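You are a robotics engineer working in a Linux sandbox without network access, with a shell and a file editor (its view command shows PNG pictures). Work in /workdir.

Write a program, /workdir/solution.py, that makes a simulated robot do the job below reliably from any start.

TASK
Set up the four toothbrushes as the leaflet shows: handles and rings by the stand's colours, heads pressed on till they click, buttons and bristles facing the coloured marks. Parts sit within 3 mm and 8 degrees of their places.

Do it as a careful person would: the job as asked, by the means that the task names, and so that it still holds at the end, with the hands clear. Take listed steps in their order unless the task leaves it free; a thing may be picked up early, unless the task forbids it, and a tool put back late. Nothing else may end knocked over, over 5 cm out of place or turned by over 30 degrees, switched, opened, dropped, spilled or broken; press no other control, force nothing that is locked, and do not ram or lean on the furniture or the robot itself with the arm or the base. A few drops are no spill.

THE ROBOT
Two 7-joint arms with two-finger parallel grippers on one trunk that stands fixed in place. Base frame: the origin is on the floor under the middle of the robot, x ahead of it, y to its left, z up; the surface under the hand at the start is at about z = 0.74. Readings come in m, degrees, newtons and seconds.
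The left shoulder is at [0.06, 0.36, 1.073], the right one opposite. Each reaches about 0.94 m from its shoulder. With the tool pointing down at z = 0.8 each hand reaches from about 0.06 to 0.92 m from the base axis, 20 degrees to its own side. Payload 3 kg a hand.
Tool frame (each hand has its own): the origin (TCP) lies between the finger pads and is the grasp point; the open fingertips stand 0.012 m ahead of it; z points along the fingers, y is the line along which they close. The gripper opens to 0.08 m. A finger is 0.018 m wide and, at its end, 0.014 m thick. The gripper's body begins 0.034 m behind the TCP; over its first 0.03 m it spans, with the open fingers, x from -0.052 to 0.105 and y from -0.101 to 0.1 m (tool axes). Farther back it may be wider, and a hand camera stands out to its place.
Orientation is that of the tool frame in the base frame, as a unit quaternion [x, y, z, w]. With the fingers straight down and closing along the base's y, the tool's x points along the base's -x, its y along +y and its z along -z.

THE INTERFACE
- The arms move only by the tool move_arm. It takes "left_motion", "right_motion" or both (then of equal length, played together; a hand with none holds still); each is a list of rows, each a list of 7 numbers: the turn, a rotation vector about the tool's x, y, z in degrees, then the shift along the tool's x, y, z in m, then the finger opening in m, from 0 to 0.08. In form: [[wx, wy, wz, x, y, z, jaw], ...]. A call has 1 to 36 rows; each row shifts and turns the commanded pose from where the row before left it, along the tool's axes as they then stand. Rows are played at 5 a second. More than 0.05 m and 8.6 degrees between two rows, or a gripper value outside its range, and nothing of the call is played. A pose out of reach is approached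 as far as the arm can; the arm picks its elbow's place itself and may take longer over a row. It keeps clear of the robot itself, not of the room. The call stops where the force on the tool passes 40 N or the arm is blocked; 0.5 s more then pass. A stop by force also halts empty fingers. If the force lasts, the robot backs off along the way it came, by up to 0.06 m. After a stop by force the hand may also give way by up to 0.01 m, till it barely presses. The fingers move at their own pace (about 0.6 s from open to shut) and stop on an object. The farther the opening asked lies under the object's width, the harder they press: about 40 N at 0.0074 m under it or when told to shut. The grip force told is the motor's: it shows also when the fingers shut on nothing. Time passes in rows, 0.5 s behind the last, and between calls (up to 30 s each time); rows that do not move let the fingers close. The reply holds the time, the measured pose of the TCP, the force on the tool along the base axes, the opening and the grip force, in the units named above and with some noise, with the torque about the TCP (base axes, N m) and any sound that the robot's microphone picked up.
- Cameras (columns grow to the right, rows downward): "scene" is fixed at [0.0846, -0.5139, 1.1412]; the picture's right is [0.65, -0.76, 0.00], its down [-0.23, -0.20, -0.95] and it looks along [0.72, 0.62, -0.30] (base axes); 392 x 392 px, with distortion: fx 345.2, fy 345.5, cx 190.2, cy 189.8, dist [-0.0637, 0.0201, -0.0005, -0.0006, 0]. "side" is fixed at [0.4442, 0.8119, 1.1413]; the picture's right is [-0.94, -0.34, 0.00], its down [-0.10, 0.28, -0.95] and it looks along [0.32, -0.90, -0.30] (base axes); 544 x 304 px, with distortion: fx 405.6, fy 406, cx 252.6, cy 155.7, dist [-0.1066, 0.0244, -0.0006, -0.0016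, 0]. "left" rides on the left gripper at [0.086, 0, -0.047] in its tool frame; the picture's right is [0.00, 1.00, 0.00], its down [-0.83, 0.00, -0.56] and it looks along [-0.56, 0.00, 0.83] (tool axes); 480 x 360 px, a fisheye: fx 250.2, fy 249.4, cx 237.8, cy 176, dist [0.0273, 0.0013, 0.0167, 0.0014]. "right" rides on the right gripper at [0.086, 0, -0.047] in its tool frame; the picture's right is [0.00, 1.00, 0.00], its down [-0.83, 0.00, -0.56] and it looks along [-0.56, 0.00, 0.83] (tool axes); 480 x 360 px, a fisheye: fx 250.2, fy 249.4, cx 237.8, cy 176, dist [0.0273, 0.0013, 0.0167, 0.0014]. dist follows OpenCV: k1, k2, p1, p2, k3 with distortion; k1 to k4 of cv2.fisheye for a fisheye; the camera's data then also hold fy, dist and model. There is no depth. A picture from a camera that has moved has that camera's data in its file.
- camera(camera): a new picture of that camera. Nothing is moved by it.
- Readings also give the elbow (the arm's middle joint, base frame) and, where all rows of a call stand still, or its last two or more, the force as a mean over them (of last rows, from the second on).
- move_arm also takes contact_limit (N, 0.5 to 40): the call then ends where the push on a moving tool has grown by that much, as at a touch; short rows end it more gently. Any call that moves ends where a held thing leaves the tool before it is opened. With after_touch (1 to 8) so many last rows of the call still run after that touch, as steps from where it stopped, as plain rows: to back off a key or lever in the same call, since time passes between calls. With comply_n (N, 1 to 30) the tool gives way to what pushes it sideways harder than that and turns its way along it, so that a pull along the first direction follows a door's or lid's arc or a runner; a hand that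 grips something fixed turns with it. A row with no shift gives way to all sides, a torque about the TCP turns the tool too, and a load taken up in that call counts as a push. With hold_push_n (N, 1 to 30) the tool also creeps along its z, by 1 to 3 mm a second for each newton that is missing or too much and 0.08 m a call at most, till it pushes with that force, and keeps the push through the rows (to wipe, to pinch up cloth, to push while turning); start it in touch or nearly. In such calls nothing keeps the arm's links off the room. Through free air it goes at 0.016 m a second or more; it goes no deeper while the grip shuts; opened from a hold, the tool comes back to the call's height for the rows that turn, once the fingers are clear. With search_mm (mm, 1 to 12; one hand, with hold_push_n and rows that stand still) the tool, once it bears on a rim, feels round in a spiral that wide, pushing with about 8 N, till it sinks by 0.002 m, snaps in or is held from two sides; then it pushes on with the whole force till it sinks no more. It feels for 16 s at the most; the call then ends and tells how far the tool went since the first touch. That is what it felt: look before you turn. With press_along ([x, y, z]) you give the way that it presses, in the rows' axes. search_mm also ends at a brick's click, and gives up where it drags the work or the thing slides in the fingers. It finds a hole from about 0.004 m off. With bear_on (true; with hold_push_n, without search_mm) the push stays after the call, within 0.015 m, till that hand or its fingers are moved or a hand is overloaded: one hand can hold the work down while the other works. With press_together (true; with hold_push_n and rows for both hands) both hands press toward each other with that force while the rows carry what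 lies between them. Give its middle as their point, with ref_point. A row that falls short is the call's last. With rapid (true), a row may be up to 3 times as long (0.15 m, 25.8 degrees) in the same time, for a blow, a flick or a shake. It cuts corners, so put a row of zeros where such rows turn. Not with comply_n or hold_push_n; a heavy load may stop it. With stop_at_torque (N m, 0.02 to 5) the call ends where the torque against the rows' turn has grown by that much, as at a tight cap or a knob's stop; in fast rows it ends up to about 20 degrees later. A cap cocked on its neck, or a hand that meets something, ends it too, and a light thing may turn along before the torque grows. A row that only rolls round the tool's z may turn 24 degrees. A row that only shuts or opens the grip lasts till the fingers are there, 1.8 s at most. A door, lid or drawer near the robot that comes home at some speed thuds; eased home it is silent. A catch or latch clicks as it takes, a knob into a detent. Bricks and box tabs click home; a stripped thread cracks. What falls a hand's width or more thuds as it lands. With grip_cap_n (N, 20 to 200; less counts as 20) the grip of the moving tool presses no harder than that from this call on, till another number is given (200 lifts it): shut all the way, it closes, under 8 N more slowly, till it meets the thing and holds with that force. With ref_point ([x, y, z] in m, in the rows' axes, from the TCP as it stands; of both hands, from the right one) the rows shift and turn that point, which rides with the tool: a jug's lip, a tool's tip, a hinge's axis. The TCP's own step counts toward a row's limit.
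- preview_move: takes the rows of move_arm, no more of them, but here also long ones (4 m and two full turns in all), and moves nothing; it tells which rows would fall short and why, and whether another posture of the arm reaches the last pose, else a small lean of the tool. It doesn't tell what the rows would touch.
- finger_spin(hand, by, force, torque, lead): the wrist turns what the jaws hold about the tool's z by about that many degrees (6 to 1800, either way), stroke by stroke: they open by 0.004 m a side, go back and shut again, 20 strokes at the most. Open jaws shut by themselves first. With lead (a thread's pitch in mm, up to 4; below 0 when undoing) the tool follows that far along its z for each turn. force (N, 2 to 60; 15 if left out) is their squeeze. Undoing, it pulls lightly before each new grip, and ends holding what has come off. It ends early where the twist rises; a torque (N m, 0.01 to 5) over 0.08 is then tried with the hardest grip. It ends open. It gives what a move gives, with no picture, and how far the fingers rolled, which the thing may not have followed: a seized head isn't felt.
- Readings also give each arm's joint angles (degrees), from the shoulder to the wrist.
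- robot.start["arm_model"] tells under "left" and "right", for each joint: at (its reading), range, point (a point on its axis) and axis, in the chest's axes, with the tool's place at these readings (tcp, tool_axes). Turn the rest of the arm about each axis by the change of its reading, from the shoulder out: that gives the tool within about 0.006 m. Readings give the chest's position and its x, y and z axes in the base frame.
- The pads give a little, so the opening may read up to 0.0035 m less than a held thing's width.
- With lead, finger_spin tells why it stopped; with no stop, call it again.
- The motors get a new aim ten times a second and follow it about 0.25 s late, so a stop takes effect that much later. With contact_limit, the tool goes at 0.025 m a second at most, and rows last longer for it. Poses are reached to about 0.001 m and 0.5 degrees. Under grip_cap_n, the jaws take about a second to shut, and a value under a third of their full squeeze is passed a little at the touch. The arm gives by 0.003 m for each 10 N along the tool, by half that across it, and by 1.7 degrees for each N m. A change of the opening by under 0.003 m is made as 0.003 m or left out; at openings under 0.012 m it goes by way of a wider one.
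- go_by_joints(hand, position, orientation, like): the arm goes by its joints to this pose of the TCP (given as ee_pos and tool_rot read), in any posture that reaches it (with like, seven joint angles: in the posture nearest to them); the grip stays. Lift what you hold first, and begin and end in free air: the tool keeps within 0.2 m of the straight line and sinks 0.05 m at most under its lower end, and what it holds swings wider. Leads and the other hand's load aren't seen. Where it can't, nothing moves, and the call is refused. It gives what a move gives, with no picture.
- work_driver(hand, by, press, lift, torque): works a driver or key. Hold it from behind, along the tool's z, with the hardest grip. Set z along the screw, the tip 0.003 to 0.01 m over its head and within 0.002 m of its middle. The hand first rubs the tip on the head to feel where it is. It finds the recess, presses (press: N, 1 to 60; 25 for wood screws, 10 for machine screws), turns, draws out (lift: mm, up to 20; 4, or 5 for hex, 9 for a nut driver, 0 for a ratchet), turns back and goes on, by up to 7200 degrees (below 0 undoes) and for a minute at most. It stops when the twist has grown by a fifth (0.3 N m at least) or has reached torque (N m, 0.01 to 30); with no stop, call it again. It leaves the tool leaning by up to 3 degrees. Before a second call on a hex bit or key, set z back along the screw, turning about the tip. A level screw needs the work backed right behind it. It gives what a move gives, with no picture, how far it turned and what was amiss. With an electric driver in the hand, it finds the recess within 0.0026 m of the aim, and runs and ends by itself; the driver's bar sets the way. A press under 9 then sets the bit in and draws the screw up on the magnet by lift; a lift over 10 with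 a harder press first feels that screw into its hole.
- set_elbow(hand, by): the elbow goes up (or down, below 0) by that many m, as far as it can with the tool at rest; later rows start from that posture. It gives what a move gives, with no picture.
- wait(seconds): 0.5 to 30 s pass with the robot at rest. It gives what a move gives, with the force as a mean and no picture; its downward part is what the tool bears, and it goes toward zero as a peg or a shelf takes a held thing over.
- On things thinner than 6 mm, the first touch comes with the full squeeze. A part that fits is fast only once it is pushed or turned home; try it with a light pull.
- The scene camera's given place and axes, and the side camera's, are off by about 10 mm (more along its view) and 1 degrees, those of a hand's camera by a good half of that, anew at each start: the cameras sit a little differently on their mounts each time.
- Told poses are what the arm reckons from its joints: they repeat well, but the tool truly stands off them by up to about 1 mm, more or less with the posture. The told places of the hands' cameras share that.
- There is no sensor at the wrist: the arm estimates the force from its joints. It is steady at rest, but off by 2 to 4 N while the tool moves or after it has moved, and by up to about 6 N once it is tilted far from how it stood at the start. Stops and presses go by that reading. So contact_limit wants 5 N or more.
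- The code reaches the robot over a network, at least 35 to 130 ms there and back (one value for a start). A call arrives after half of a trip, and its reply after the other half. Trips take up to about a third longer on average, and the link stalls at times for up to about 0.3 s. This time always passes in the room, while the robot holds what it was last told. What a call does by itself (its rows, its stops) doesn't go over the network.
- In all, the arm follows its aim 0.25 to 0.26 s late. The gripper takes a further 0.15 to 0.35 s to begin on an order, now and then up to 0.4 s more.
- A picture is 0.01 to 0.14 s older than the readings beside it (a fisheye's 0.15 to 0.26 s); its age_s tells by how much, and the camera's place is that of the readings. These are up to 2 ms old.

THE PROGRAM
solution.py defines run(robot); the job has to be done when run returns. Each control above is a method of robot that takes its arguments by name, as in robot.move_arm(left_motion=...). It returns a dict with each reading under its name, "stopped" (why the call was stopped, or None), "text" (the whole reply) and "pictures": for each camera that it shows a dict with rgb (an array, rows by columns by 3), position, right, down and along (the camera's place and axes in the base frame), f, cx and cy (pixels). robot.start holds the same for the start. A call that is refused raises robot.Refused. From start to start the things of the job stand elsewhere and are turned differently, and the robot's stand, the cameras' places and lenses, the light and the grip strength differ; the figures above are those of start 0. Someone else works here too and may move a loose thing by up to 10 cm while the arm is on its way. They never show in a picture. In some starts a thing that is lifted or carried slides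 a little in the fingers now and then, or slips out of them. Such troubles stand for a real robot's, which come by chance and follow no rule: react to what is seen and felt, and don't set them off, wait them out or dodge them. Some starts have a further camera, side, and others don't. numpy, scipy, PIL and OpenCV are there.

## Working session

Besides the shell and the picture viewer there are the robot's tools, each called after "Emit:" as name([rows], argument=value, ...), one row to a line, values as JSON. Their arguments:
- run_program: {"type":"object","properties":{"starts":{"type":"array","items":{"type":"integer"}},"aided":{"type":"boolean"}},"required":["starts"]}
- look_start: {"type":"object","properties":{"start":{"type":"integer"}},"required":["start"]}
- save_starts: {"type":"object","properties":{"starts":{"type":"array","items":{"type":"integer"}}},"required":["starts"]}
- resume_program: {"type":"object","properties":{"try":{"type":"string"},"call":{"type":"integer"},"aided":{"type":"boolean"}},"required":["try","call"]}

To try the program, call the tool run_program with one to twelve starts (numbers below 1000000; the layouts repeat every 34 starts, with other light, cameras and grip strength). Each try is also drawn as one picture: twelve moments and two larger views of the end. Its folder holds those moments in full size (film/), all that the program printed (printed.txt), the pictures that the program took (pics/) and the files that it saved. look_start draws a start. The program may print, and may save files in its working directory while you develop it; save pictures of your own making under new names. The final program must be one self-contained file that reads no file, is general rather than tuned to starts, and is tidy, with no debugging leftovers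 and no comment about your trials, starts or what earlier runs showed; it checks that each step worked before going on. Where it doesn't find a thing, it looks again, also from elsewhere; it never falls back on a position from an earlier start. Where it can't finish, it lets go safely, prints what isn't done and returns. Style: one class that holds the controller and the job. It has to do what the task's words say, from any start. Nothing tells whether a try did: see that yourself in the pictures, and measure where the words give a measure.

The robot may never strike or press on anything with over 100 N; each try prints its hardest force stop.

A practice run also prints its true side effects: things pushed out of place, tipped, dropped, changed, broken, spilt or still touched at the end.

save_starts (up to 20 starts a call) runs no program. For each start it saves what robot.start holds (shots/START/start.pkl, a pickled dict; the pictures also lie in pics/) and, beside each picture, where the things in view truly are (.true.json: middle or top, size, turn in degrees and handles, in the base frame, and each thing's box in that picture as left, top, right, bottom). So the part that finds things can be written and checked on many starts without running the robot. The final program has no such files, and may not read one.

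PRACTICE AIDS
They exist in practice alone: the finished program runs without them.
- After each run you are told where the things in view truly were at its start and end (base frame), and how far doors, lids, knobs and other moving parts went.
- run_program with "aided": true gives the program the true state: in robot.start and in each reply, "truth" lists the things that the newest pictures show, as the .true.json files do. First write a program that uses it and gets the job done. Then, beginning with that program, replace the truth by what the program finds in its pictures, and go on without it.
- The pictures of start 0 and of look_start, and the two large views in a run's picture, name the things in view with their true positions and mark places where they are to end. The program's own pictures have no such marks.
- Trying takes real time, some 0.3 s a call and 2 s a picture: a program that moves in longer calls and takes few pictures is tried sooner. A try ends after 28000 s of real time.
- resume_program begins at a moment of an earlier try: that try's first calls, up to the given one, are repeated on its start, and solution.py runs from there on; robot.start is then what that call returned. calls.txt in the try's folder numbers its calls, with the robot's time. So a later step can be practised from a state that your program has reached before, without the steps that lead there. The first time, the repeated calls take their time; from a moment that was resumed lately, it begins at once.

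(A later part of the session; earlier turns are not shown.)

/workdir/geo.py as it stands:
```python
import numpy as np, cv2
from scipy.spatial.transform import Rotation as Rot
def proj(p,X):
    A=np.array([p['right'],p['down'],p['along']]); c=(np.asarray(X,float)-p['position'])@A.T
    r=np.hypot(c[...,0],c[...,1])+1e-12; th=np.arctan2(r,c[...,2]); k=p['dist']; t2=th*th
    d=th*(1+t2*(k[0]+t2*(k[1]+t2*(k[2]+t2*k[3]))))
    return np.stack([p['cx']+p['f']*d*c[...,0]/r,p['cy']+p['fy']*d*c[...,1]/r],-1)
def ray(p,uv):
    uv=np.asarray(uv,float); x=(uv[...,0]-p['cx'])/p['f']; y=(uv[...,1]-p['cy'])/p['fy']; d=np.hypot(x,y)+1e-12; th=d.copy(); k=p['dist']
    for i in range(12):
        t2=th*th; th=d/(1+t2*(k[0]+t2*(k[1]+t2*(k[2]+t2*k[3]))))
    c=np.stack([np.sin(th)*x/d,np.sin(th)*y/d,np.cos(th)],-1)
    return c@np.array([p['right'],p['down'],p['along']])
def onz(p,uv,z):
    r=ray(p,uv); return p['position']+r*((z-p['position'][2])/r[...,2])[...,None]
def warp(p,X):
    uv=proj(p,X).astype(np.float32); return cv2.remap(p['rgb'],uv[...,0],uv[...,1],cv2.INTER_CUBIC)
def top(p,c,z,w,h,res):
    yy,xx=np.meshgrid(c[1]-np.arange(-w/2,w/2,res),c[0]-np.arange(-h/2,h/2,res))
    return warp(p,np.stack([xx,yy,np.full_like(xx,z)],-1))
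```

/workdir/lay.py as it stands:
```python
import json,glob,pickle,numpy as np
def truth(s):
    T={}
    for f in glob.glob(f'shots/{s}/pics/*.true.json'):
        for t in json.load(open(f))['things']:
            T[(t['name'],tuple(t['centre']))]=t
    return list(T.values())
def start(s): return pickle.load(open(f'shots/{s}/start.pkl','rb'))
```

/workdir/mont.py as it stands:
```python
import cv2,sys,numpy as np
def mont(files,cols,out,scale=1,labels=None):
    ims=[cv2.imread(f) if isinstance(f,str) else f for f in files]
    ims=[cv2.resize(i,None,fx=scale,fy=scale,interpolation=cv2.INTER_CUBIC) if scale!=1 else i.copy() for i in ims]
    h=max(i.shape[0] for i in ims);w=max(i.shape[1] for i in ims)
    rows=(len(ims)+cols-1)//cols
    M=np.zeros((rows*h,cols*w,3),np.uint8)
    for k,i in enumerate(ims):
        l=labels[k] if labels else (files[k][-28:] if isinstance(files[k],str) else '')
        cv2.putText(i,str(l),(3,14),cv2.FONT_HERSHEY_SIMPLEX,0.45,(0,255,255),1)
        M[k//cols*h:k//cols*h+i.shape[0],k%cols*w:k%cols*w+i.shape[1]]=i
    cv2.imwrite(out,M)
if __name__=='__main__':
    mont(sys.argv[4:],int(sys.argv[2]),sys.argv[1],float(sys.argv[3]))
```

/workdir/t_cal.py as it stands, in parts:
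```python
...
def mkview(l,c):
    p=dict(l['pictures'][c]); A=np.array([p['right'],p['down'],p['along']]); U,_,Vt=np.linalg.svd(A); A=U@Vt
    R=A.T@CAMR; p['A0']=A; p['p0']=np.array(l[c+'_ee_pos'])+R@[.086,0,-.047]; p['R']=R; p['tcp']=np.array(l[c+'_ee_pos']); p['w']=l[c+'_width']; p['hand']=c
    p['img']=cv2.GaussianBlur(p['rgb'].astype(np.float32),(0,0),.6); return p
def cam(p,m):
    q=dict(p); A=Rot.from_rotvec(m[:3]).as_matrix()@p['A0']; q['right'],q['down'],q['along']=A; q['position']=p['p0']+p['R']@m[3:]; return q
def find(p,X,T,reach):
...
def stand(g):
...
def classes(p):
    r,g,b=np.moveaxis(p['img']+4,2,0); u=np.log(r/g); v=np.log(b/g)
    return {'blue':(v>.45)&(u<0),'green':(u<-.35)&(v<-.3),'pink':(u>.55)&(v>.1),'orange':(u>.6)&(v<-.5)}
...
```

View /workdir/start0/pics/000_scene.png

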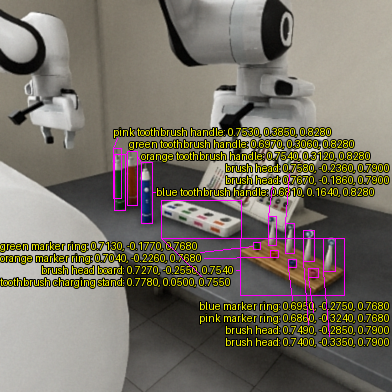

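```bash
cd /workdir; cat > t3.py <<'E'
import pickle,sys
from mont import mont
for s in (5,):
    L=pickle.load(open(f'runs/008_start{s}/log.pkl','rb'))
    mont([l['pictures'][c]['rgb'][...,::-1].copy() for t,c,l in L],6,'v/a.png',.66,labels=[f'{i} {t} {c}' for i,(t,c,l) in enumerate(L)])
    p=L[0][2]['pictures']['left']; print({k:v for k,v in p.items() if k!='rgb'})
E
python3 t3.py; ls runs; cat runs/008_start5/printed.txt | head -40
```

```text
{'position': array([0.5886, 0.1193, 1.0683]), 'right': array([3.433e-01, 9.393e-01, 2.000e-04]), 'down': array([ 0.7739, -0.2831,  0.5665]), 'along': array([ 0.5322, -0.1943, -0.8241]), 'f': 250.2, 'cx': 237.8, 'cy': 176.0, 'fy': 249.4, 'dist': array([0.0273, 0.0013, 0.0167, 0.0014]), 'model': 'fisheye', 'age_s': 0.179}
003_start0
004_start0
005_start0
006_start0
007_start0
008_start0
008_start11
008_start5
jump like [-29.0, 89.0, 108.0, 89.0, -89.0, 108.0, -205.0] e 0.5990 l 9.5 [0.6689, 0.09, 1.0215] F [0.7, -1.0, 2.0] w 0.0801 0.1 q [-102, -82, 78, 89, 82, 102, -32] 
jump like [46.0, 39.0, -34.0, 84.0, 23.0, 64.0, -42.0] e 0.0000 l 15.8 [0.7246, 0.113, 0.9714] F [1.1, -0.5, 1.6] w 0.0801 0.0 q [44, 38, -31, 84, 21, 64, -41] 
jump like [-24.0, 84.0, 97.0, 88.0, -89.0, 96.0, -205.0] e 0.4249 l 23.9 [0.674, 0.0317, 0.97] F [-0.5, -0.6, 1.3] w 0.0801 0.2 q [-97, -76, 90, 88, 75, 85, 5] 
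jump like [-6.0, -2.0, 31.0, 126.0, 0.0, 45.0, -205.0] e 0.7861 l 26.9 [0.571, 0.1253, 1.061] F [-0.7, -1.6, 1.6] w 0.0801 0.0 q [-74, -63, 77, 119, 67, 79, -37] 
 l 33.4 [0.5993, 0.2004, 1.1502] F [0.5, -1.7, 1.3] w 0.0801 0.1 q [-78, -20, 85, 106, 20, 76, -178] 
jump like [31.0, 5.0, -9.0, 123.0, -12.0, 6.0, -165.0] e 0.0000 l 37.3 [0.6728, 0.0883, 1.1172] F [-0.3, -2.2, 1.5] w 0.0801 0.1 q [28, 5, -5, 123, -14, 6, -164] 
jump like [29.0, 25.0, -5.0, 109.0, -1.0, 12.0, -174.0] e 0.0000 l 39.9 [0.7326, 0.0662, 1.0025] F [-0.1, -4.0, 1.4] w 0.0801 0.0 q [26, 25, -3, 108, -4, 12, -172] 
jump like [86.0, 44.0, -61.0, 113.0, 12.0, 11.0, -137.0] e 0.0000 l 43.5 [0.6917, 0.0348, 0.99] F [0.4, -3.1, 0.8] w 0.0801 0.0 q [85, 42, -60, 113, 7, 11, -134] 
jump like [-31.0, 35.0, 52.0, 118.0, -15.0, 0.0, -204.0] e 0.0000 l 48.9 [0.7156, 0.1121, 0.9908] F [-0.5, -2.5, 1.4] w 0.0801 0.0 q [-32, 35, 52, 118, -21, 1, -199] 
jump like [39.0, 24.0, -14.0, 137.0, 4.0, -29.0, -175.0] e 0.0694 l 53.8 [0.6401, 0.1008, 0.97] F [0.0, -4.9, 0.9] w 0.0801 0.1 q [-54, 58, 79, 128, -143, 40, -83] 
jump like [30.0, 24.0, -5.0, 106.0, -2.0, 24.0, -173.0] e 0.0000 l 59.9 [0.7091, 0.0537, 0.9874] F [0.2, -2.0, 1.1] w 0.0801 0.1 q [28, 24, -3, 106, -4, 24, -172] 
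jump like [5.0, 18.0, 12.0, 123.0, 1.0, -1.0, -187.0] e 0.0001 l 62.7 [0.7137, 0.1736, 0.9966] F [-0.6, -3.6, 1.0] w 0.0801 0.0 q [4, 18, 12, 124, -1, -2, -185] 
jump like [-9.0, -19.0, -2.0, 141.0, 5.0, 38.0, -195.0] e 0.0000 l 65.8 [0.5501, 0.4505, 1.1] F [0.5, -2.3, 1.1] w 0.0801 0.1 q [-8, -19, -3, 141, 4, 38, -194] 
 l 67.0 [0.5503, 0.4501, 1.1003] F [1.0, -1.2, 1.8] w 0.04 0.0 q [-8, -19, -3, 141, 4, 38, -194] 
 l 69.4 [0.5502, 0.4501, 1.1004] F [1.0, -1.0, 1.7] w 0.0169 0.0 q [-8, -19, -3, 141, 4, 38, -194] 
 l 71.8 [0.5503, 0.4501, 1.1004] F [1.2, -0.9, 1.5] w 0.0 19.0 q [-8, -19, -3, 141, 4, 38, -194] 
jump like [-14.0, 85.0, 105.0, 75.0, -88.0, 105.0, -205.0] e 0.5898 r 77.0 [0.6689, 0.01, 1.0208] F [0.4, 1.2, -1.2] w 0.0801 0.1 q [-102, -76, 86, 75, 77, 98, -19] 
jump like [48.0, 47.0, -31.0, 69.0, 24.0, 70.0, -33.0] e 0.0000 r 83.9 [0.7243, -0.013, 0.9713] F [0.2, 0.2, -0.8] w 0.0801 0.1 q [47, 46, -30, 69, 23, 70, -33] 
jump like [-7.0, 82.0, 93.0, 70.0, -88.0, 94.0, -205.0] e 0.4276 r 92.2 [0.6798, 0.0673, 0.9629] F [0.2, -0.6, -0.1] w 0.0801 0.0 q [-102, -77, 94, 70, 75, 86, 18] 
jump like [-32.0, 87.0, 111.0, 108.0, -89.0, 103.0, -205.0] e 0.5160 r 95.3 [0.57, -0.0252, 1.0618] F [0.2, 0.2, 0.3] w 0.0801 0.0 q [-77, -78, 75, 109, 78, 91, -28] 
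 r 100.8 [0.6007, -0.1991, 1.1496] F [1.1, 0.8, -1.2] w 0.0801 0.0 q [-84, -38, 81, 104, 38, 84, -191] 
jump like [54.0, 14.0, -24.0, 113.0, -16.0, 11.0, -154.0] e 0.0000 r 105.4 [0.6727, 0.012, 1.1176] F [-1.3, 0.0, 0.1] w 0.0801 0.1 q [50, 14, -21, 112, -19, 11, -151] 
jump like [42.0, 33.0, -13.0, 96.0, -2.0, 17.0, -165.0] e 0.0001 r 107.9 [0.7326, 0.0334, 1.0009] F [-1.3, 0.1, -0.2] w 0.0801 0.2 q [40, 33, -10, 96, -5, 17, -163] 
jump like [84.0, 49.0, -57.0, 98.0, 6.0, 22.0, -126.0] e 0.0000 r 111.2 [0.6922, 0.0657, 0.9903] F [0.6, 0.0, -1.4] w 0.0801 0.1 q [82, 48, -55, 98, 1, 22, -122] 
jump like [-6.0, 34.0, 36.0, 110.0, -9.0, -0.0, -199.0] e 0.0000 r 116.0 [0.7159, -0.0113, 0.9909] F [-1.1, 1.9, 0.7] w 0.0801 0.1 q [-7, 34, 36, 110, -10, 0, -198] 
jump like [62.0, 32.0, -28.0, 126.0, 15.0, -29.0, -171.0] e 0.0204 r 120.2 [0.6407, -0.0002, 0.9693] F [-0.3, 0.7, 0.3] w 0.0801 0.0 q [64, 33, -30, 126, 13, -32, -168] 
jump like [40.0, 33.0, -9.0, 93.0, -2.0, 30.0, -165.0] e 0.0000 r 123.6 [0.7083, 0.0468, 0.9867] F [-0.3, 1.2, 0.1] w 0.0801 0.0 q [38, 33, -6, 93, -4, 30, -163] 
jump like [32.0, 23.0, -8.0, 116.0, -1.0, 2.0, -174.0] e 0.0000 r 127.1 [0.714, -0.0722, 0.9965] F [-0.3, 0.3, -0.3] w 0.0801 0.1 q [32, 23, -9, 116, 1, 2, -175] 
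jump like [33.0, 42.0, -5.0, 104.0, 2.0, -6.0, -176.0] e 0.0000 r 130.3 [0.7279, -0.0034, 0.8781] F [-0.6, 0.7, 0.0] w 0.0801 0.0 q [32, 42, -5, 104, -3, -6, -172] 
jump like [31.0, 49.0, -3.0, 101.0, 2.0, -10.0, -177.0] e 0.0000 r 132.5 [0.7314, -0.0111, 0.8283] F [0.4, 0.8, 0.5] w 0.0801 0.0 q [30, 49, -4, 101, -4, -9, -172] 
jump like [59.0, 39.0, -28.0, 117.0, 15.0, -8.0, -164.0] e 0.0000 r 135.3 [0.6725, -0.0297, 0.8779] F [0.5, 0.1, 0.1] w 0.0801 0.0 q [58, 39, -29, 117, 8, -8, -158] 
jump like [-9.0, -19.0, -2.0, 141.0, 5.0, 38.0, -195.0] e 0.0000 r 141.6 [0.5499, -0.4503, 1.1] F [0.5, 0.6, -0.8] w 0.0801 0.1 q [-8, -19, -3, 141, 5, 38, -194] 
 r 142.8 [0.55, -0.4502, 1.1] F [0.5, 0.7, -0.8] w 0.04 0.0 q [-8, -19, -3, 141, 5, 38, -194] 
 r 145.4 [0.55, -0.4502, 1.1] F [0.4, 0.6, -0.8] w 0.0169 0.1 q [-8, -19, -3, 141, 5, 38, -194] 
 r 147.8 [0.55, -0.4502, 1.1] F [0.5, 0.6, -0.8] w 0.0 18.7 q [-8, -19, -3, 141, 5, 38, -194] 
```

View /workdir/v/a.png

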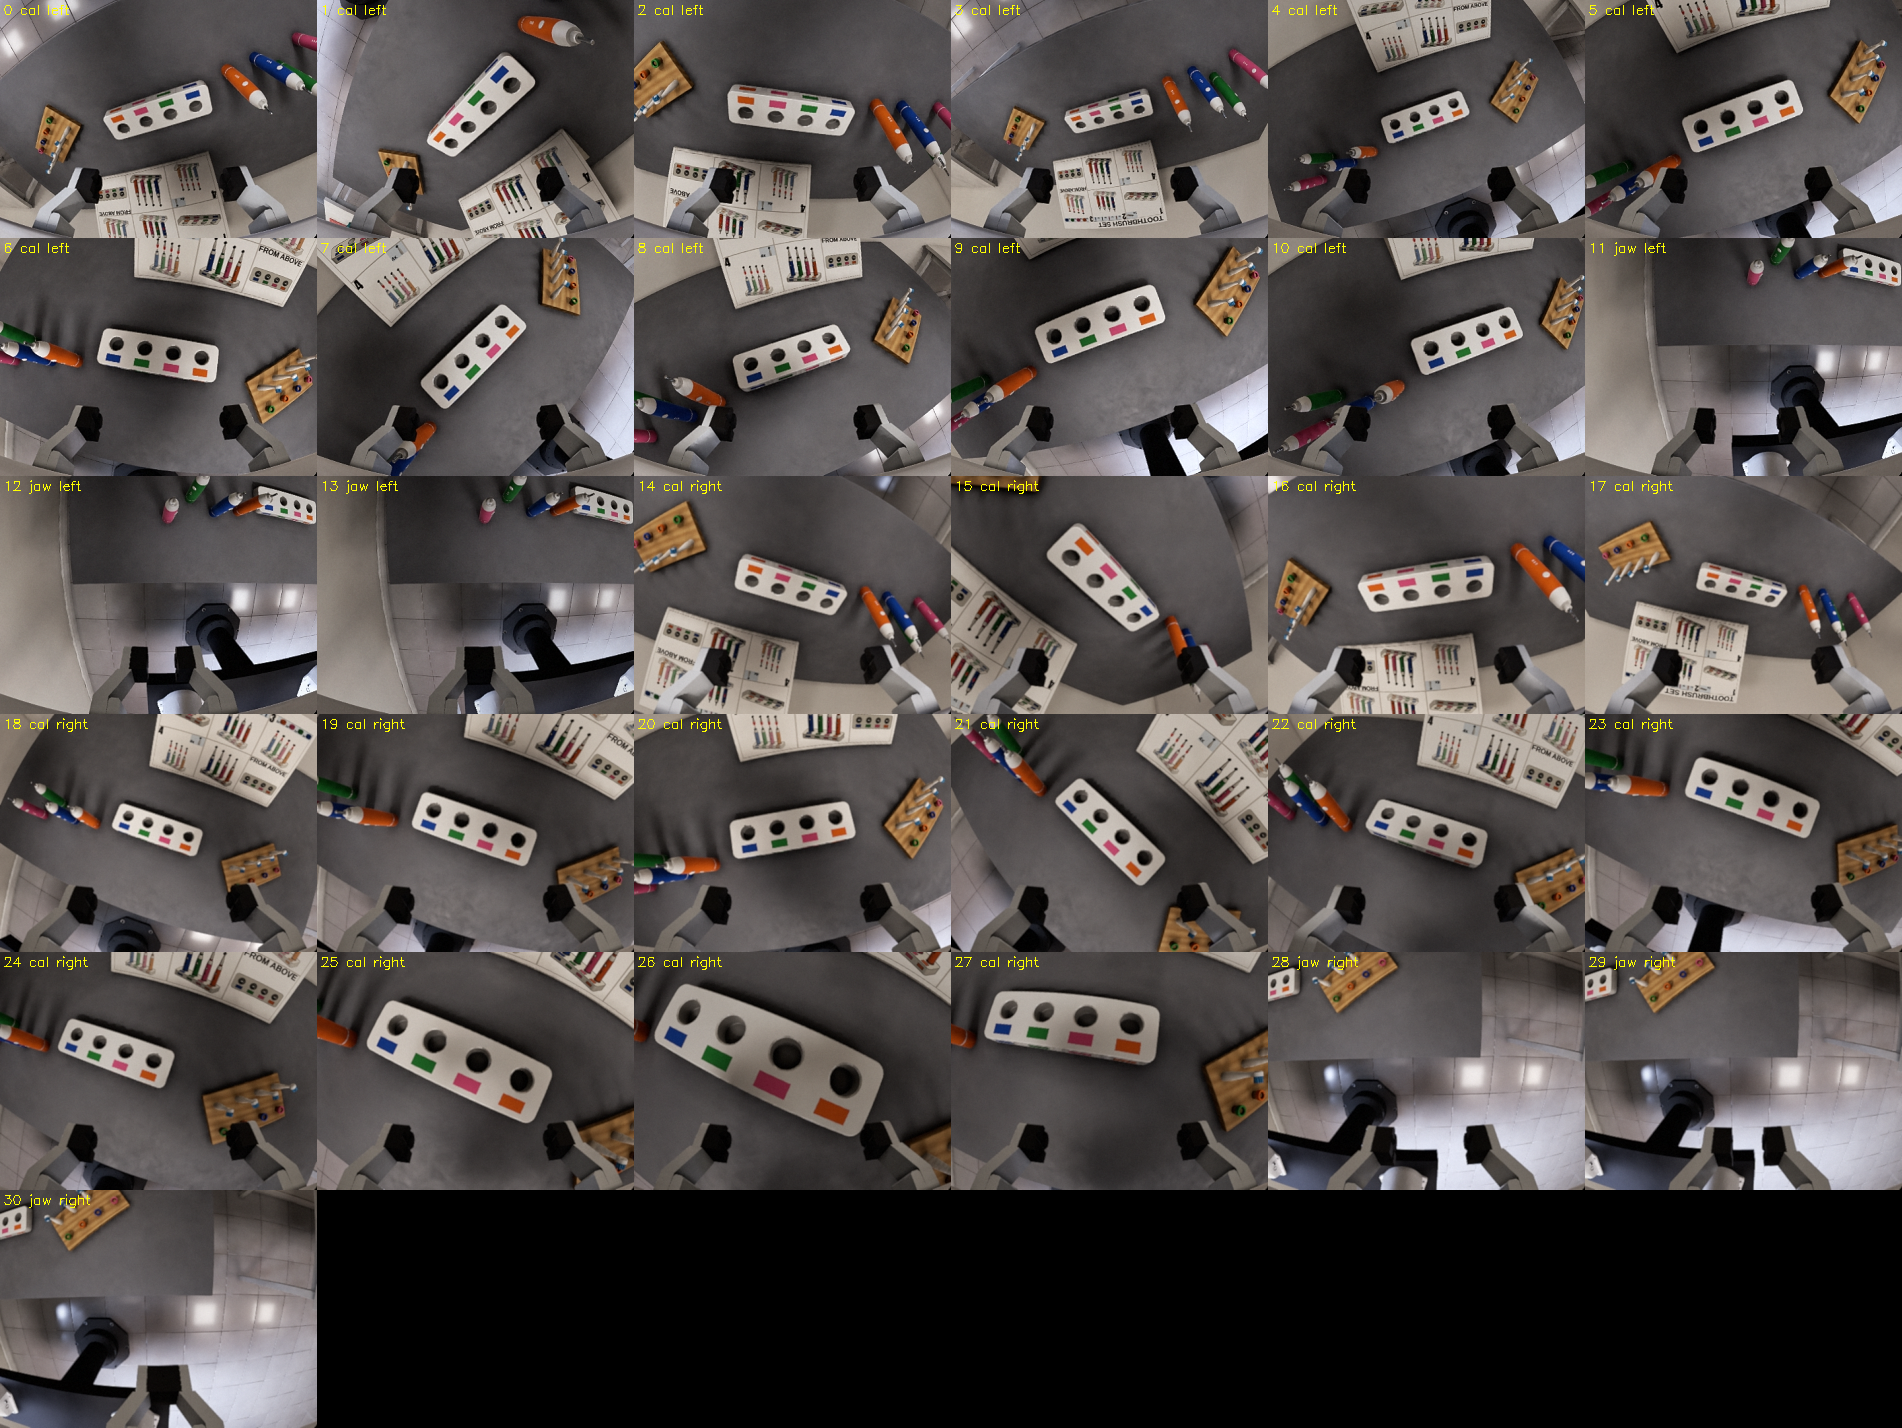

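```bash
cd /workdir; cat > t4.py <<'E'
from t_cal import *
import sys
np.set_printoptions(suppress=True,linewidth=200)
def analyse(s):
    L=pickle.load(open(f'runs/008_start{s}/log.pkl','rb'))
    st=[t for t in L[0][2]['truth'] if 'stand' in t['name']][0]; S=np.array(st['centre']); S[2]=.77
    g=np.array([.058,-.022,.0298,.0148,.244,.076]); X,T,K=stand(g); X=X+S
    out={}
    for h in('left','right'):
        V=[mkview(l,c) for t,c,l in L if t=='cal' and c==h]
        obs=[]
        for p in V:
            C=classes(p)
            for k,c in enumerate(['orange','pink','green','blue']):
                Y=S+[g[1],(k-1.5)*g[0],0]; uv=proj(cam(p,np.zeros(6)),Y)
                n,lab,st_,ce=cv2.connectedComponentsWithStats(C[c].astype(np.uint8)); ce=ce[1:][st_[1:,4]>50]
                if len(ce):
                    j=np.argmin(np.linalg.norm(ce-uv,axis=1))
                    if np.linalg.norm(ce[j]-uv)<18: obs.append((p,Y,ce[j]))
        m=least_squares(lambda x:np.r_[np.concatenate([proj(cam(p,x),Y)-u for p,Y,u in obs]),x/.01],np.zeros(6),loss='soft_l1').x
        for it in range(4):
            E=[]
            for p in V:
                q=cam(p,m); u,n,ok=find(q,X,T,3); cp=q['position']-S
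                ok&=(K==0)|((K==1)&(cp[0]<.038))|((K==2)&(cp[1]>-.122))|((K==3)&(cp[1]<.122)); E.append((u,n,ok))
            r=least_squares(lambda x:np.concatenate([(((proj(cam(p,x),X)-u)*n).sum(1))[ok]/.3 for p,(u,n,ok) in zip(V,E)]),m,loss='cauchy',x_scale=.001); m=r.x
        print(s,h,'mount',(m*1000).round(1),'med',np.median(np.abs(r.fun)*.3).round(3))
        for p,(u,n,ok) in zip(V,E):
            def f(x):
                q=cam(p,m); q['position']=q['position']+x; return (((proj(q,X)-u)*n).sum(1))[ok]/.3
            r=least_squares(f,np.zeros(3),loss='cauchy',x_scale=.001)
            print('    shift',(r.x*1000).round(2),np.median(np.abs(r.fun)*.3).round(2),p['tcp'])
        out[h]=(V,E,m,S,X)
    return out
if __name__=='__main__':
    D={s:analyse(s) for s in (0,5,11)}
    pickle.dump(D,open('/tmp/cal.pkl','wb'))
E
python3 t4.py
```

```text
0 left mount [ 4.7  1.8 -3.4 -2.9 -1.3  8. ] med 0.135
    shift [-0.14 -0.2   0.44] 0.1 [0.6688 0.0902 1.021 ]
    shift [-0.26  0.46  0.46] 0.11 [0.7247 0.1129 0.971 ]
    shift [-0.42 -0.15  0.45] 0.13 [0.674  0.0316 0.9701]
    shift [-0.57  0.39  0.5 ] 0.12 [0.5705 0.1259 1.061 ]
    shift [-0.02 -0.17  0.09] 0.09 [0.673  0.0879 1.1184]
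    shift [ 0.06  0.09 -0.05] 0.1 [0.7326 0.0664 1.0019]
    shift [0.13 0.62 0.66] 0.12 [0.6919 0.0351 0.9901]
    shift [-0.12  0.05 -0.25] 0.09 [0.7163 0.112  0.9902]
    shift [-0.28  0.1   0.6 ] 0.11 [0.6404 0.1001 0.9701]
    shift [-0.26 -0.03  0.14] 0.12 [0.7085 0.0532 0.9872]
    shift [ 0.04  0.08 -0.25] 0.08 [0.7141 0.173  0.9966]
0 right mount [ 3.3 -0.4 -0.4  6.1 -5.2 -9.6] med 0.21
    shift [0.03 0.91 0.97] 0.11 [0.6689 0.0102 1.0206]
    shift [ 0.2   0.88 -0.02] 0.13 [ 0.725  -0.0136  0.971 ]
    shift [0.58 0.94 1.2 ] 0.13 [0.6795 0.0672 0.9633]
    shift [0.23 1.28 0.63] 0.12 [ 0.5704 -0.0258  1.0608]
    shift [ 0.36  0.28 -0.36] 0.13 [0.673  0.0121 1.1178]
    shift [ 0.09  0.27 -0.58] 0.13 [0.7334 0.0335 1.0027]
    shift [ 0.29  0.08 -0.16] 0.1 [0.6918 0.065  0.9901]
    shift [ 0.14  0.27 -0.12] 0.14 [ 0.7164 -0.0116  0.9903]
    shift [ 0.01  0.13 -0.25] 0.13 [0.6408 0.0001 0.9694]
    shift [ 0.19  0.1  -0.01] 0.13 [0.7082 0.0466 0.9869]
    shift [ 0.17  0.05 -0.12] 0.12 [ 0.714  -0.0735  0.9971]
    shift [ 0.13  0.   -0.23] 0.14 [ 0.7274 -0.0034  0.8777]
    shift [-0.11 -0.01 -0.14] 0.16 [ 0.732  -0.0118  0.828 ]
    shift [ 0.03 -0.01  0.29] 0.14 [ 0.673  -0.0298  0.8776]
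5 left mount [ 4.1 -6.3 -4.4  2.5 -4.1 -2.3] med 0.254
    shift [0.23 2.46 0.81] 0.11 [0.6689 0.09   1.0215]
    shift [1.4  1.85 0.21] 0.13 [0.7247 0.1132 0.9717]
    shift [-0.59  1.88  1.24] 0.17 [0.674  0.0317 0.97  ]
    shift [0.28 2.17 0.15] 0.12 [0.5709 0.1252 1.0611]
    shift [0.15 0.15 0.62] 0.1 [0.6729 0.0885 1.1176]
    shift [ 0.11  0.03 -0.08] 0.09 [0.7326 0.0666 1.0023]
    shift [ 0.76 -0.01  0.96] 0.13 [0.6917 0.035  0.9895]
    shift [-0.21  0.47  0.44] 0.11 [0.7159 0.1123 0.9904]
    shift [-0.02  0.33  0.78] 0.1 [0.6401 0.1007 0.9698]
    shift [-0.01  0.19  0.41] 0.08 [0.7088 0.0539 0.9872]
    shift [ 0.26  0.21 -0.19] 0.09 [0.7139 0.1739 0.9968]
5 right mount [14.  -2.  -7.7 -2.5 -2.   6.6] med 0.339
    shift [2.02 0.86 0.36] 0.19 [0.6688 0.0099 1.0208]
    shift [2.17 0.44 1.27] 0.2 [ 0.7243 -0.0131  0.9714]
    shift [2.01 0.02 0.67] 0.16 [0.6796 0.0675 0.963 ]
    shift [1.7  1.13 0.62] 0.17 [ 0.5703 -0.0257  1.0614]
    shift [ 0.46  0.3  -0.72] 0.19 [0.6729 0.0117 1.1178]
    shift [ 0.04  0.14 -0.22] 0.21 [0.7325 0.0335 1.0022]
    shift [0.   0.87 0.1 ] 0.18 [0.6921 0.0657 0.99  ]
    shift [ 0.38 -0.24 -0.01] 0.22 [ 0.7162 -0.0118  0.9905]
    shift [0.42 0.27 0.14] 0.15 [ 0.6407 -0.0001  0.9691]
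    shift [-0.11  0.34  0.83] 0.21 [0.7083 0.0468 0.9866]
    shift [ 0.05  0.07 -0.05] 0.23 [ 0.714  -0.0721  0.9967]
    shift [ 0.1  -0.05 -0.19] 0.17 [ 0.7269 -0.0038  0.8777]
    shift [-0.03 -0.05 -0.15] 0.21 [ 0.7314 -0.0113  0.8284]
    shift [-0.08  0.25  0.36] 0.15 [ 0.6726 -0.0295  0.8778]
11 left mount [ -6.6  -7.3 -10.4  -3.8   2.    7.7] med 0.152
    shift [0.01 0.1  1.1 ] 0.13 [0.6684 0.0895 1.021 ]
    shift [-0.39  0.08  0.65] 0.11 [0.7248 0.113  0.9716]
    shift [-0.59 -0.6   1.04] 0.2 [0.6748 0.0319 0.97  ]
    shift [-0.66 -0.09  0.59] 0.12 [0.5709 0.1254 1.0616]
    shift [-0.06 -0.05  0.42] 0.08 [0.6729 0.0883 1.1182]
    shift [ 0.11 -0.22  0.24] 0.1 [0.733  0.0669 1.0021]
    shift [0.01 0.27 0.49] 0.16 [0.6916 0.0346 0.9902]
    shift [ 0.14 -0.36  0.64] 0.11 [0.716  0.1117 0.9904]
    shift [-0.69 -0.86  2.08] 0.13 [0.6408 0.0998 0.9701]
    shift [-0.25 -0.31  0.69] 0.1 [0.7082 0.0536 0.987 ]
    shift [-0.08 -0.17 -0.41] 0.08 [0.7142 0.1728 0.9976]
11 right mount [ 0.9 -2.5  0.3 -5.2  3.4 -4.5] med 0.286
    shift [0.9  0.61 0.54] 0.13 [0.6689 0.0103 1.0208]
    shift [0.87 0.75 0.7 ] 0.14 [ 0.7252 -0.0133  0.9713]
    shift [1.24 0.22 0.45] 0.15 [0.6796 0.0672 0.963 ]
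    shift [0.81 0.77 0.9 ] 0.16 [ 0.5703 -0.0255  1.0612]
    shift [ 0.62  0.1  -0.38] 0.17 [0.6727 0.0115 1.1179]
    shift [ 0.33  0.35 -0.1 ] 0.2 [0.7324 0.0334 1.0018]
    shift [ 0.14  0.18 -0.37] 0.17 [0.6917 0.0648 0.9904]
    shift [ 0.26  0.03 -0.31] 0.18 [ 0.7161 -0.0115  0.9904]
    shift [0.1  0.27 0.09] 0.16 [0.6412 0.     0.9696]
    shift [0.1  0.21 0.1 ] 0.18 [0.7083 0.0467 0.987 ]
    shift [0.13 0.17 0.08] 0.16 [ 0.714  -0.0732  0.9968]
    shift [ 0.06  0.   -0.2 ] 0.17 [ 0.7277 -0.0043  0.8777]
    shift [-0.02 -0.04 -0.09] 0.15 [ 0.7322 -0.0113  0.8282]
    shift [-0.04  0.09  0.23] 0.12 [ 0.6728 -0.0297  0.878 ]
```

```bash
cd /workdir; python3 -c "
from lay import *
s=start(0); print(s.keys()); m=s['arm_model']
for h in ('left','right'):
    print(h,{k:v for k,v in m[h].items()})
print({k:v for k,v in m.items() if k not in ('left','right')})
for t in truth(0)[:3]: print(t)
print([t for t in truth(0) if 'leaf' in t['name'] or 'stand' in t['name'] or 'board' in t['name']])
"
```

```text
dict_keys(['stopped', 'text', 'time_s', 'left_ee_pos', 'left_tool_rot', 'left_force', 'left_wrist_torque', 'left_width', 'left_grasp_force', 'left_joint angles', 'left_elbow', 'right_ee_pos', 'right_tool_rot', 'right_force', 'right_wrist_torque', 'right_width', 'right_grasp_force', 'right_joint angles', 'right_elbow', 'chest position', 'chest axes', 'pictures', 'arm_model'])
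left {'at': [6.99, -11.49, 5.13, 145.15, 1.29, 46.23, 11.15], 'range': [[-164.0, 164.0], [-99.0, 99.0], [-164.0, 164.0], [6.0, 174.0], [-164.0, 164.0], [-33.0, 179.0], [-209.0, 119.0]], 'point': [[0.06, 0.36, 0.0], [0.06, 0.36, 0.0], [-0.0025, 0.3677, 0.3097], [0.0766, 0.3505, 0.326], [0.4046, 0.2845, 0.1204], [0.4046, 0.2845, 0.1204], [0.4911, 0.2677, 0.0135]], 'axis': [[0.0, 0.0, -1.0], [0.1216, 0.9926, 0.0], [0.1976, -0.0242, -0.98], [0.208, 0.978, 0.0178], [-0.7096, 0.1384, 0.6908], [0.1928, 0.9812, 0.0015], [-0.0015, -0.0012, 1.0]], 'slides': [False, False, False, False, False, False, False], 'tcp': [0.4913, 0.2678, -0.0865], 'tool_axes': [[-1.0, -0.0007, -0.0015], [-0.0007, 1.0, 0.0012], [0.0015, 0.0012, -1.0]]}
right {'at': [10.51, 11.58, 4.46, 114.72, -1.11, 53.71, 15.56], 'range': [[-164.0, 164.0], [-99.0, 99.0], [-164.0, 164.0], [6.0, 174.0], [-164.0, 164.0], [-33.0, 179.0], [-209.0, 119.0]], 'point': [[0.06, -0.36, 0.0], [0.06, -0.36, 0.0], [0.1224, -0.3484, 0.3096], [0.2004, -0.3274, 0.2931], [0.5461, -0.2329, 0.1324], [0.5461, -0.2329, 0.1324], [0.631, -0.2093, 0.0255]], 'axis': [[0.0, 0.0, 1.0], [-0.1825, 0.9832, 0.0], [0.1974, 0.0366, 0.9796], [-0.2569, 0.9663, 0.0156], [0.7768, 0.2161, -0.5915], [-0.268, 0.9634, 0.0], [0.0004, 0.0001, -1.0]], 'slides': [False, False, False, False, False, False, False], 'tcp': [0.631, -0.2093, -0.0745], 'tool_axes': [[-1.0, 0.0002, -0.0004], [0.0002, 1.0, 0.0001], [0.0004, 0.0001, -1.0]]}
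{}
{'name': 'blue toothbrush handle', 'centre': [0.681, 0.164, 0.828], 'size': [0.028, 0.028, 0.175], 'yaw': -33.0, 'tilt': 0, 'foot_top_z': [0.74, 0.915], 'box': [139, 210, 189, 323]}
{'name': 'blue marker ring', 'centre': [0.695, -0.275, 0.768], 'size': [0.017, 0.017, 0.008], 'yaw': -100.0, 'tilt': 0, 'foot_top_z': [0.764, 0.772], 'box': [-15, 215, -7, 224]}
{'name': 'green toothbrush handle', 'centre': [0.697, 0.306, 0.828], 'size': [0.028, 0.028, 0.175], 'yaw': -131.0, 'tilt': 0, 'foot_top_z': [0.74, 0.915], 'box': [253, 219, 283, 330]}
[{'name': 'brush head board', 'centre': [0.727, -0.255, 0.754], 'size': [0.2, 0.11, 0.028], 'yaw': -100.0, 'tilt': 0, 'foot_top_z': [0.74, 0.768], 'box': [-33, 196, 49, 253]}, {'name': 'toothbrush charging stand', 'centre': [0.778, 0.05, 0.755], 'size': [0.244, 0.076, 0.03], 'yaw': -90.0, 'tilt': 0, 'foot_top_z': [0.74, 0.77], 'box': [64, 233, 191, 279]}]
```

Emit:
save_starts(starts=[34,40,68,74])

```text
shots/34: start.pkl, pics/000_scene.true.json, pics/000_right.true.json, pics/000_left.true.json, pics/000_side.true.json
shots/40: start.pkl, pics/000_scene.true.json, pics/000_right.true.json, pics/000_left.true.json, pics/000_side.true.json
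shots/68: start.pkl, pics/000_scene.true.json, pics/000_right.true.json, pics/000_left.true.json, pics/000_side.true.json
shots/74: start.pkl, pics/000_scene.true.json, pics/000_right.true.json, pics/000_left.true.json, pics/000_side.true.json
```

```bash
cd /workdir; python3 -c "
from lay import *
from mont import mont
for s in (0,34,68,6,40,74):
    T=sorted(truth(s),key=lambda t:t['name']); print(s,start(s)['chest position'],[(t['name'][:8],t['centre'][:2],t['yaw']) for t in T if 'handle' in t['name'] or 'stand' in t['name'] or 'board' in t['name']])
print(set(t['name'] for s in range(34) for t in truth(s)))
mont([start(s)['pictures'][c]['rgb'][...,::-1].copy() for c in ('left','right') for s in (0,34,68,6,40,74)],6,'v/a.png',.66)
"
```

```text
0 [0.0001, 0.0001, 1.0731] [('blue too', [0.681, 0.164], -33.0), ('brush he', [0.727, -0.255], -100.0), ('green to', [0.697, 0.306], -131.0), ('orange t', [0.754, 0.312], -130.0), ('pink too', [0.753, 0.385], -74.0), ('toothbru', [0.778, 0.05], -90.0)]
34 [-0.0, 0.0001, 1.073] [('blue too', [0.681, 0.164], -33.0), ('brush he', [0.727, -0.255], -100.0), ('green to', [0.697, 0.306], -131.0), ('orange t', [0.754, 0.312], -130.0), ('pink too', [0.753, 0.385], -74.0), ('toothbru', [0.778, 0.05], -90.0)]
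68 [0.0, -0.0002, 1.073] [('blue too', [0.681, 0.164], -33.0), ('brush he', [0.727, -0.255], -100.0), ('green to', [0.697, 0.306], -131.0), ('orange t', [0.754, 0.312], -130.0), ('pink too', [0.753, 0.385], -74.0), ('toothbru', [0.778, 0.05], -90.0)]
6 [0.0001, 0.0, 1.073] [('blue too', [0.774, 0.297], -45.0), ('brush he', [0.759, -0.224], -77.0), ('green to', [0.98, 0.417], -115.0), ('orange t', [0.722, 0.228], -135.0), ('pink too', [0.785, 0.387], -48.0), ('toothbru', [0.828, 0.1], -90.0)]
40 [0.0, 0.0001, 1.073] [('blue too', [0.774, 0.297], -45.0), ('brush he', [0.759, -0.224], -77.0), ('green to', [0.98, 0.417], -115.0), ('orange t', [0.722, 0.228], -135.0), ('pink too', [0.785, 0.387], -48.0), ('toothbru', [0.828, 0.1], -90.0)]
74 [-0.0, 0.0001, 1.0732] [('blue too', [0.774, 0.297], -45.0), ('brush he', [0.759, -0.224], -77.0), ('green to', [0.98, 0.417], -115.0), ('orange t', [0.722, 0.228], -135.0), ('pink too', [0.785, 0.387], -48.0), ('toothbru', [0.828, 0.1], -90.0)]
{'green marker ring', 'green toothbrush handle', 'pink marker ring', 'leaflet', 'orange toothbrush handle', 'brush head board', 'orange marker ring', 'brush head', 'toothbrush charging stand', 'blue toothbrush handle', 'pink toothbrush handle', 'blue marker ring'}
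```

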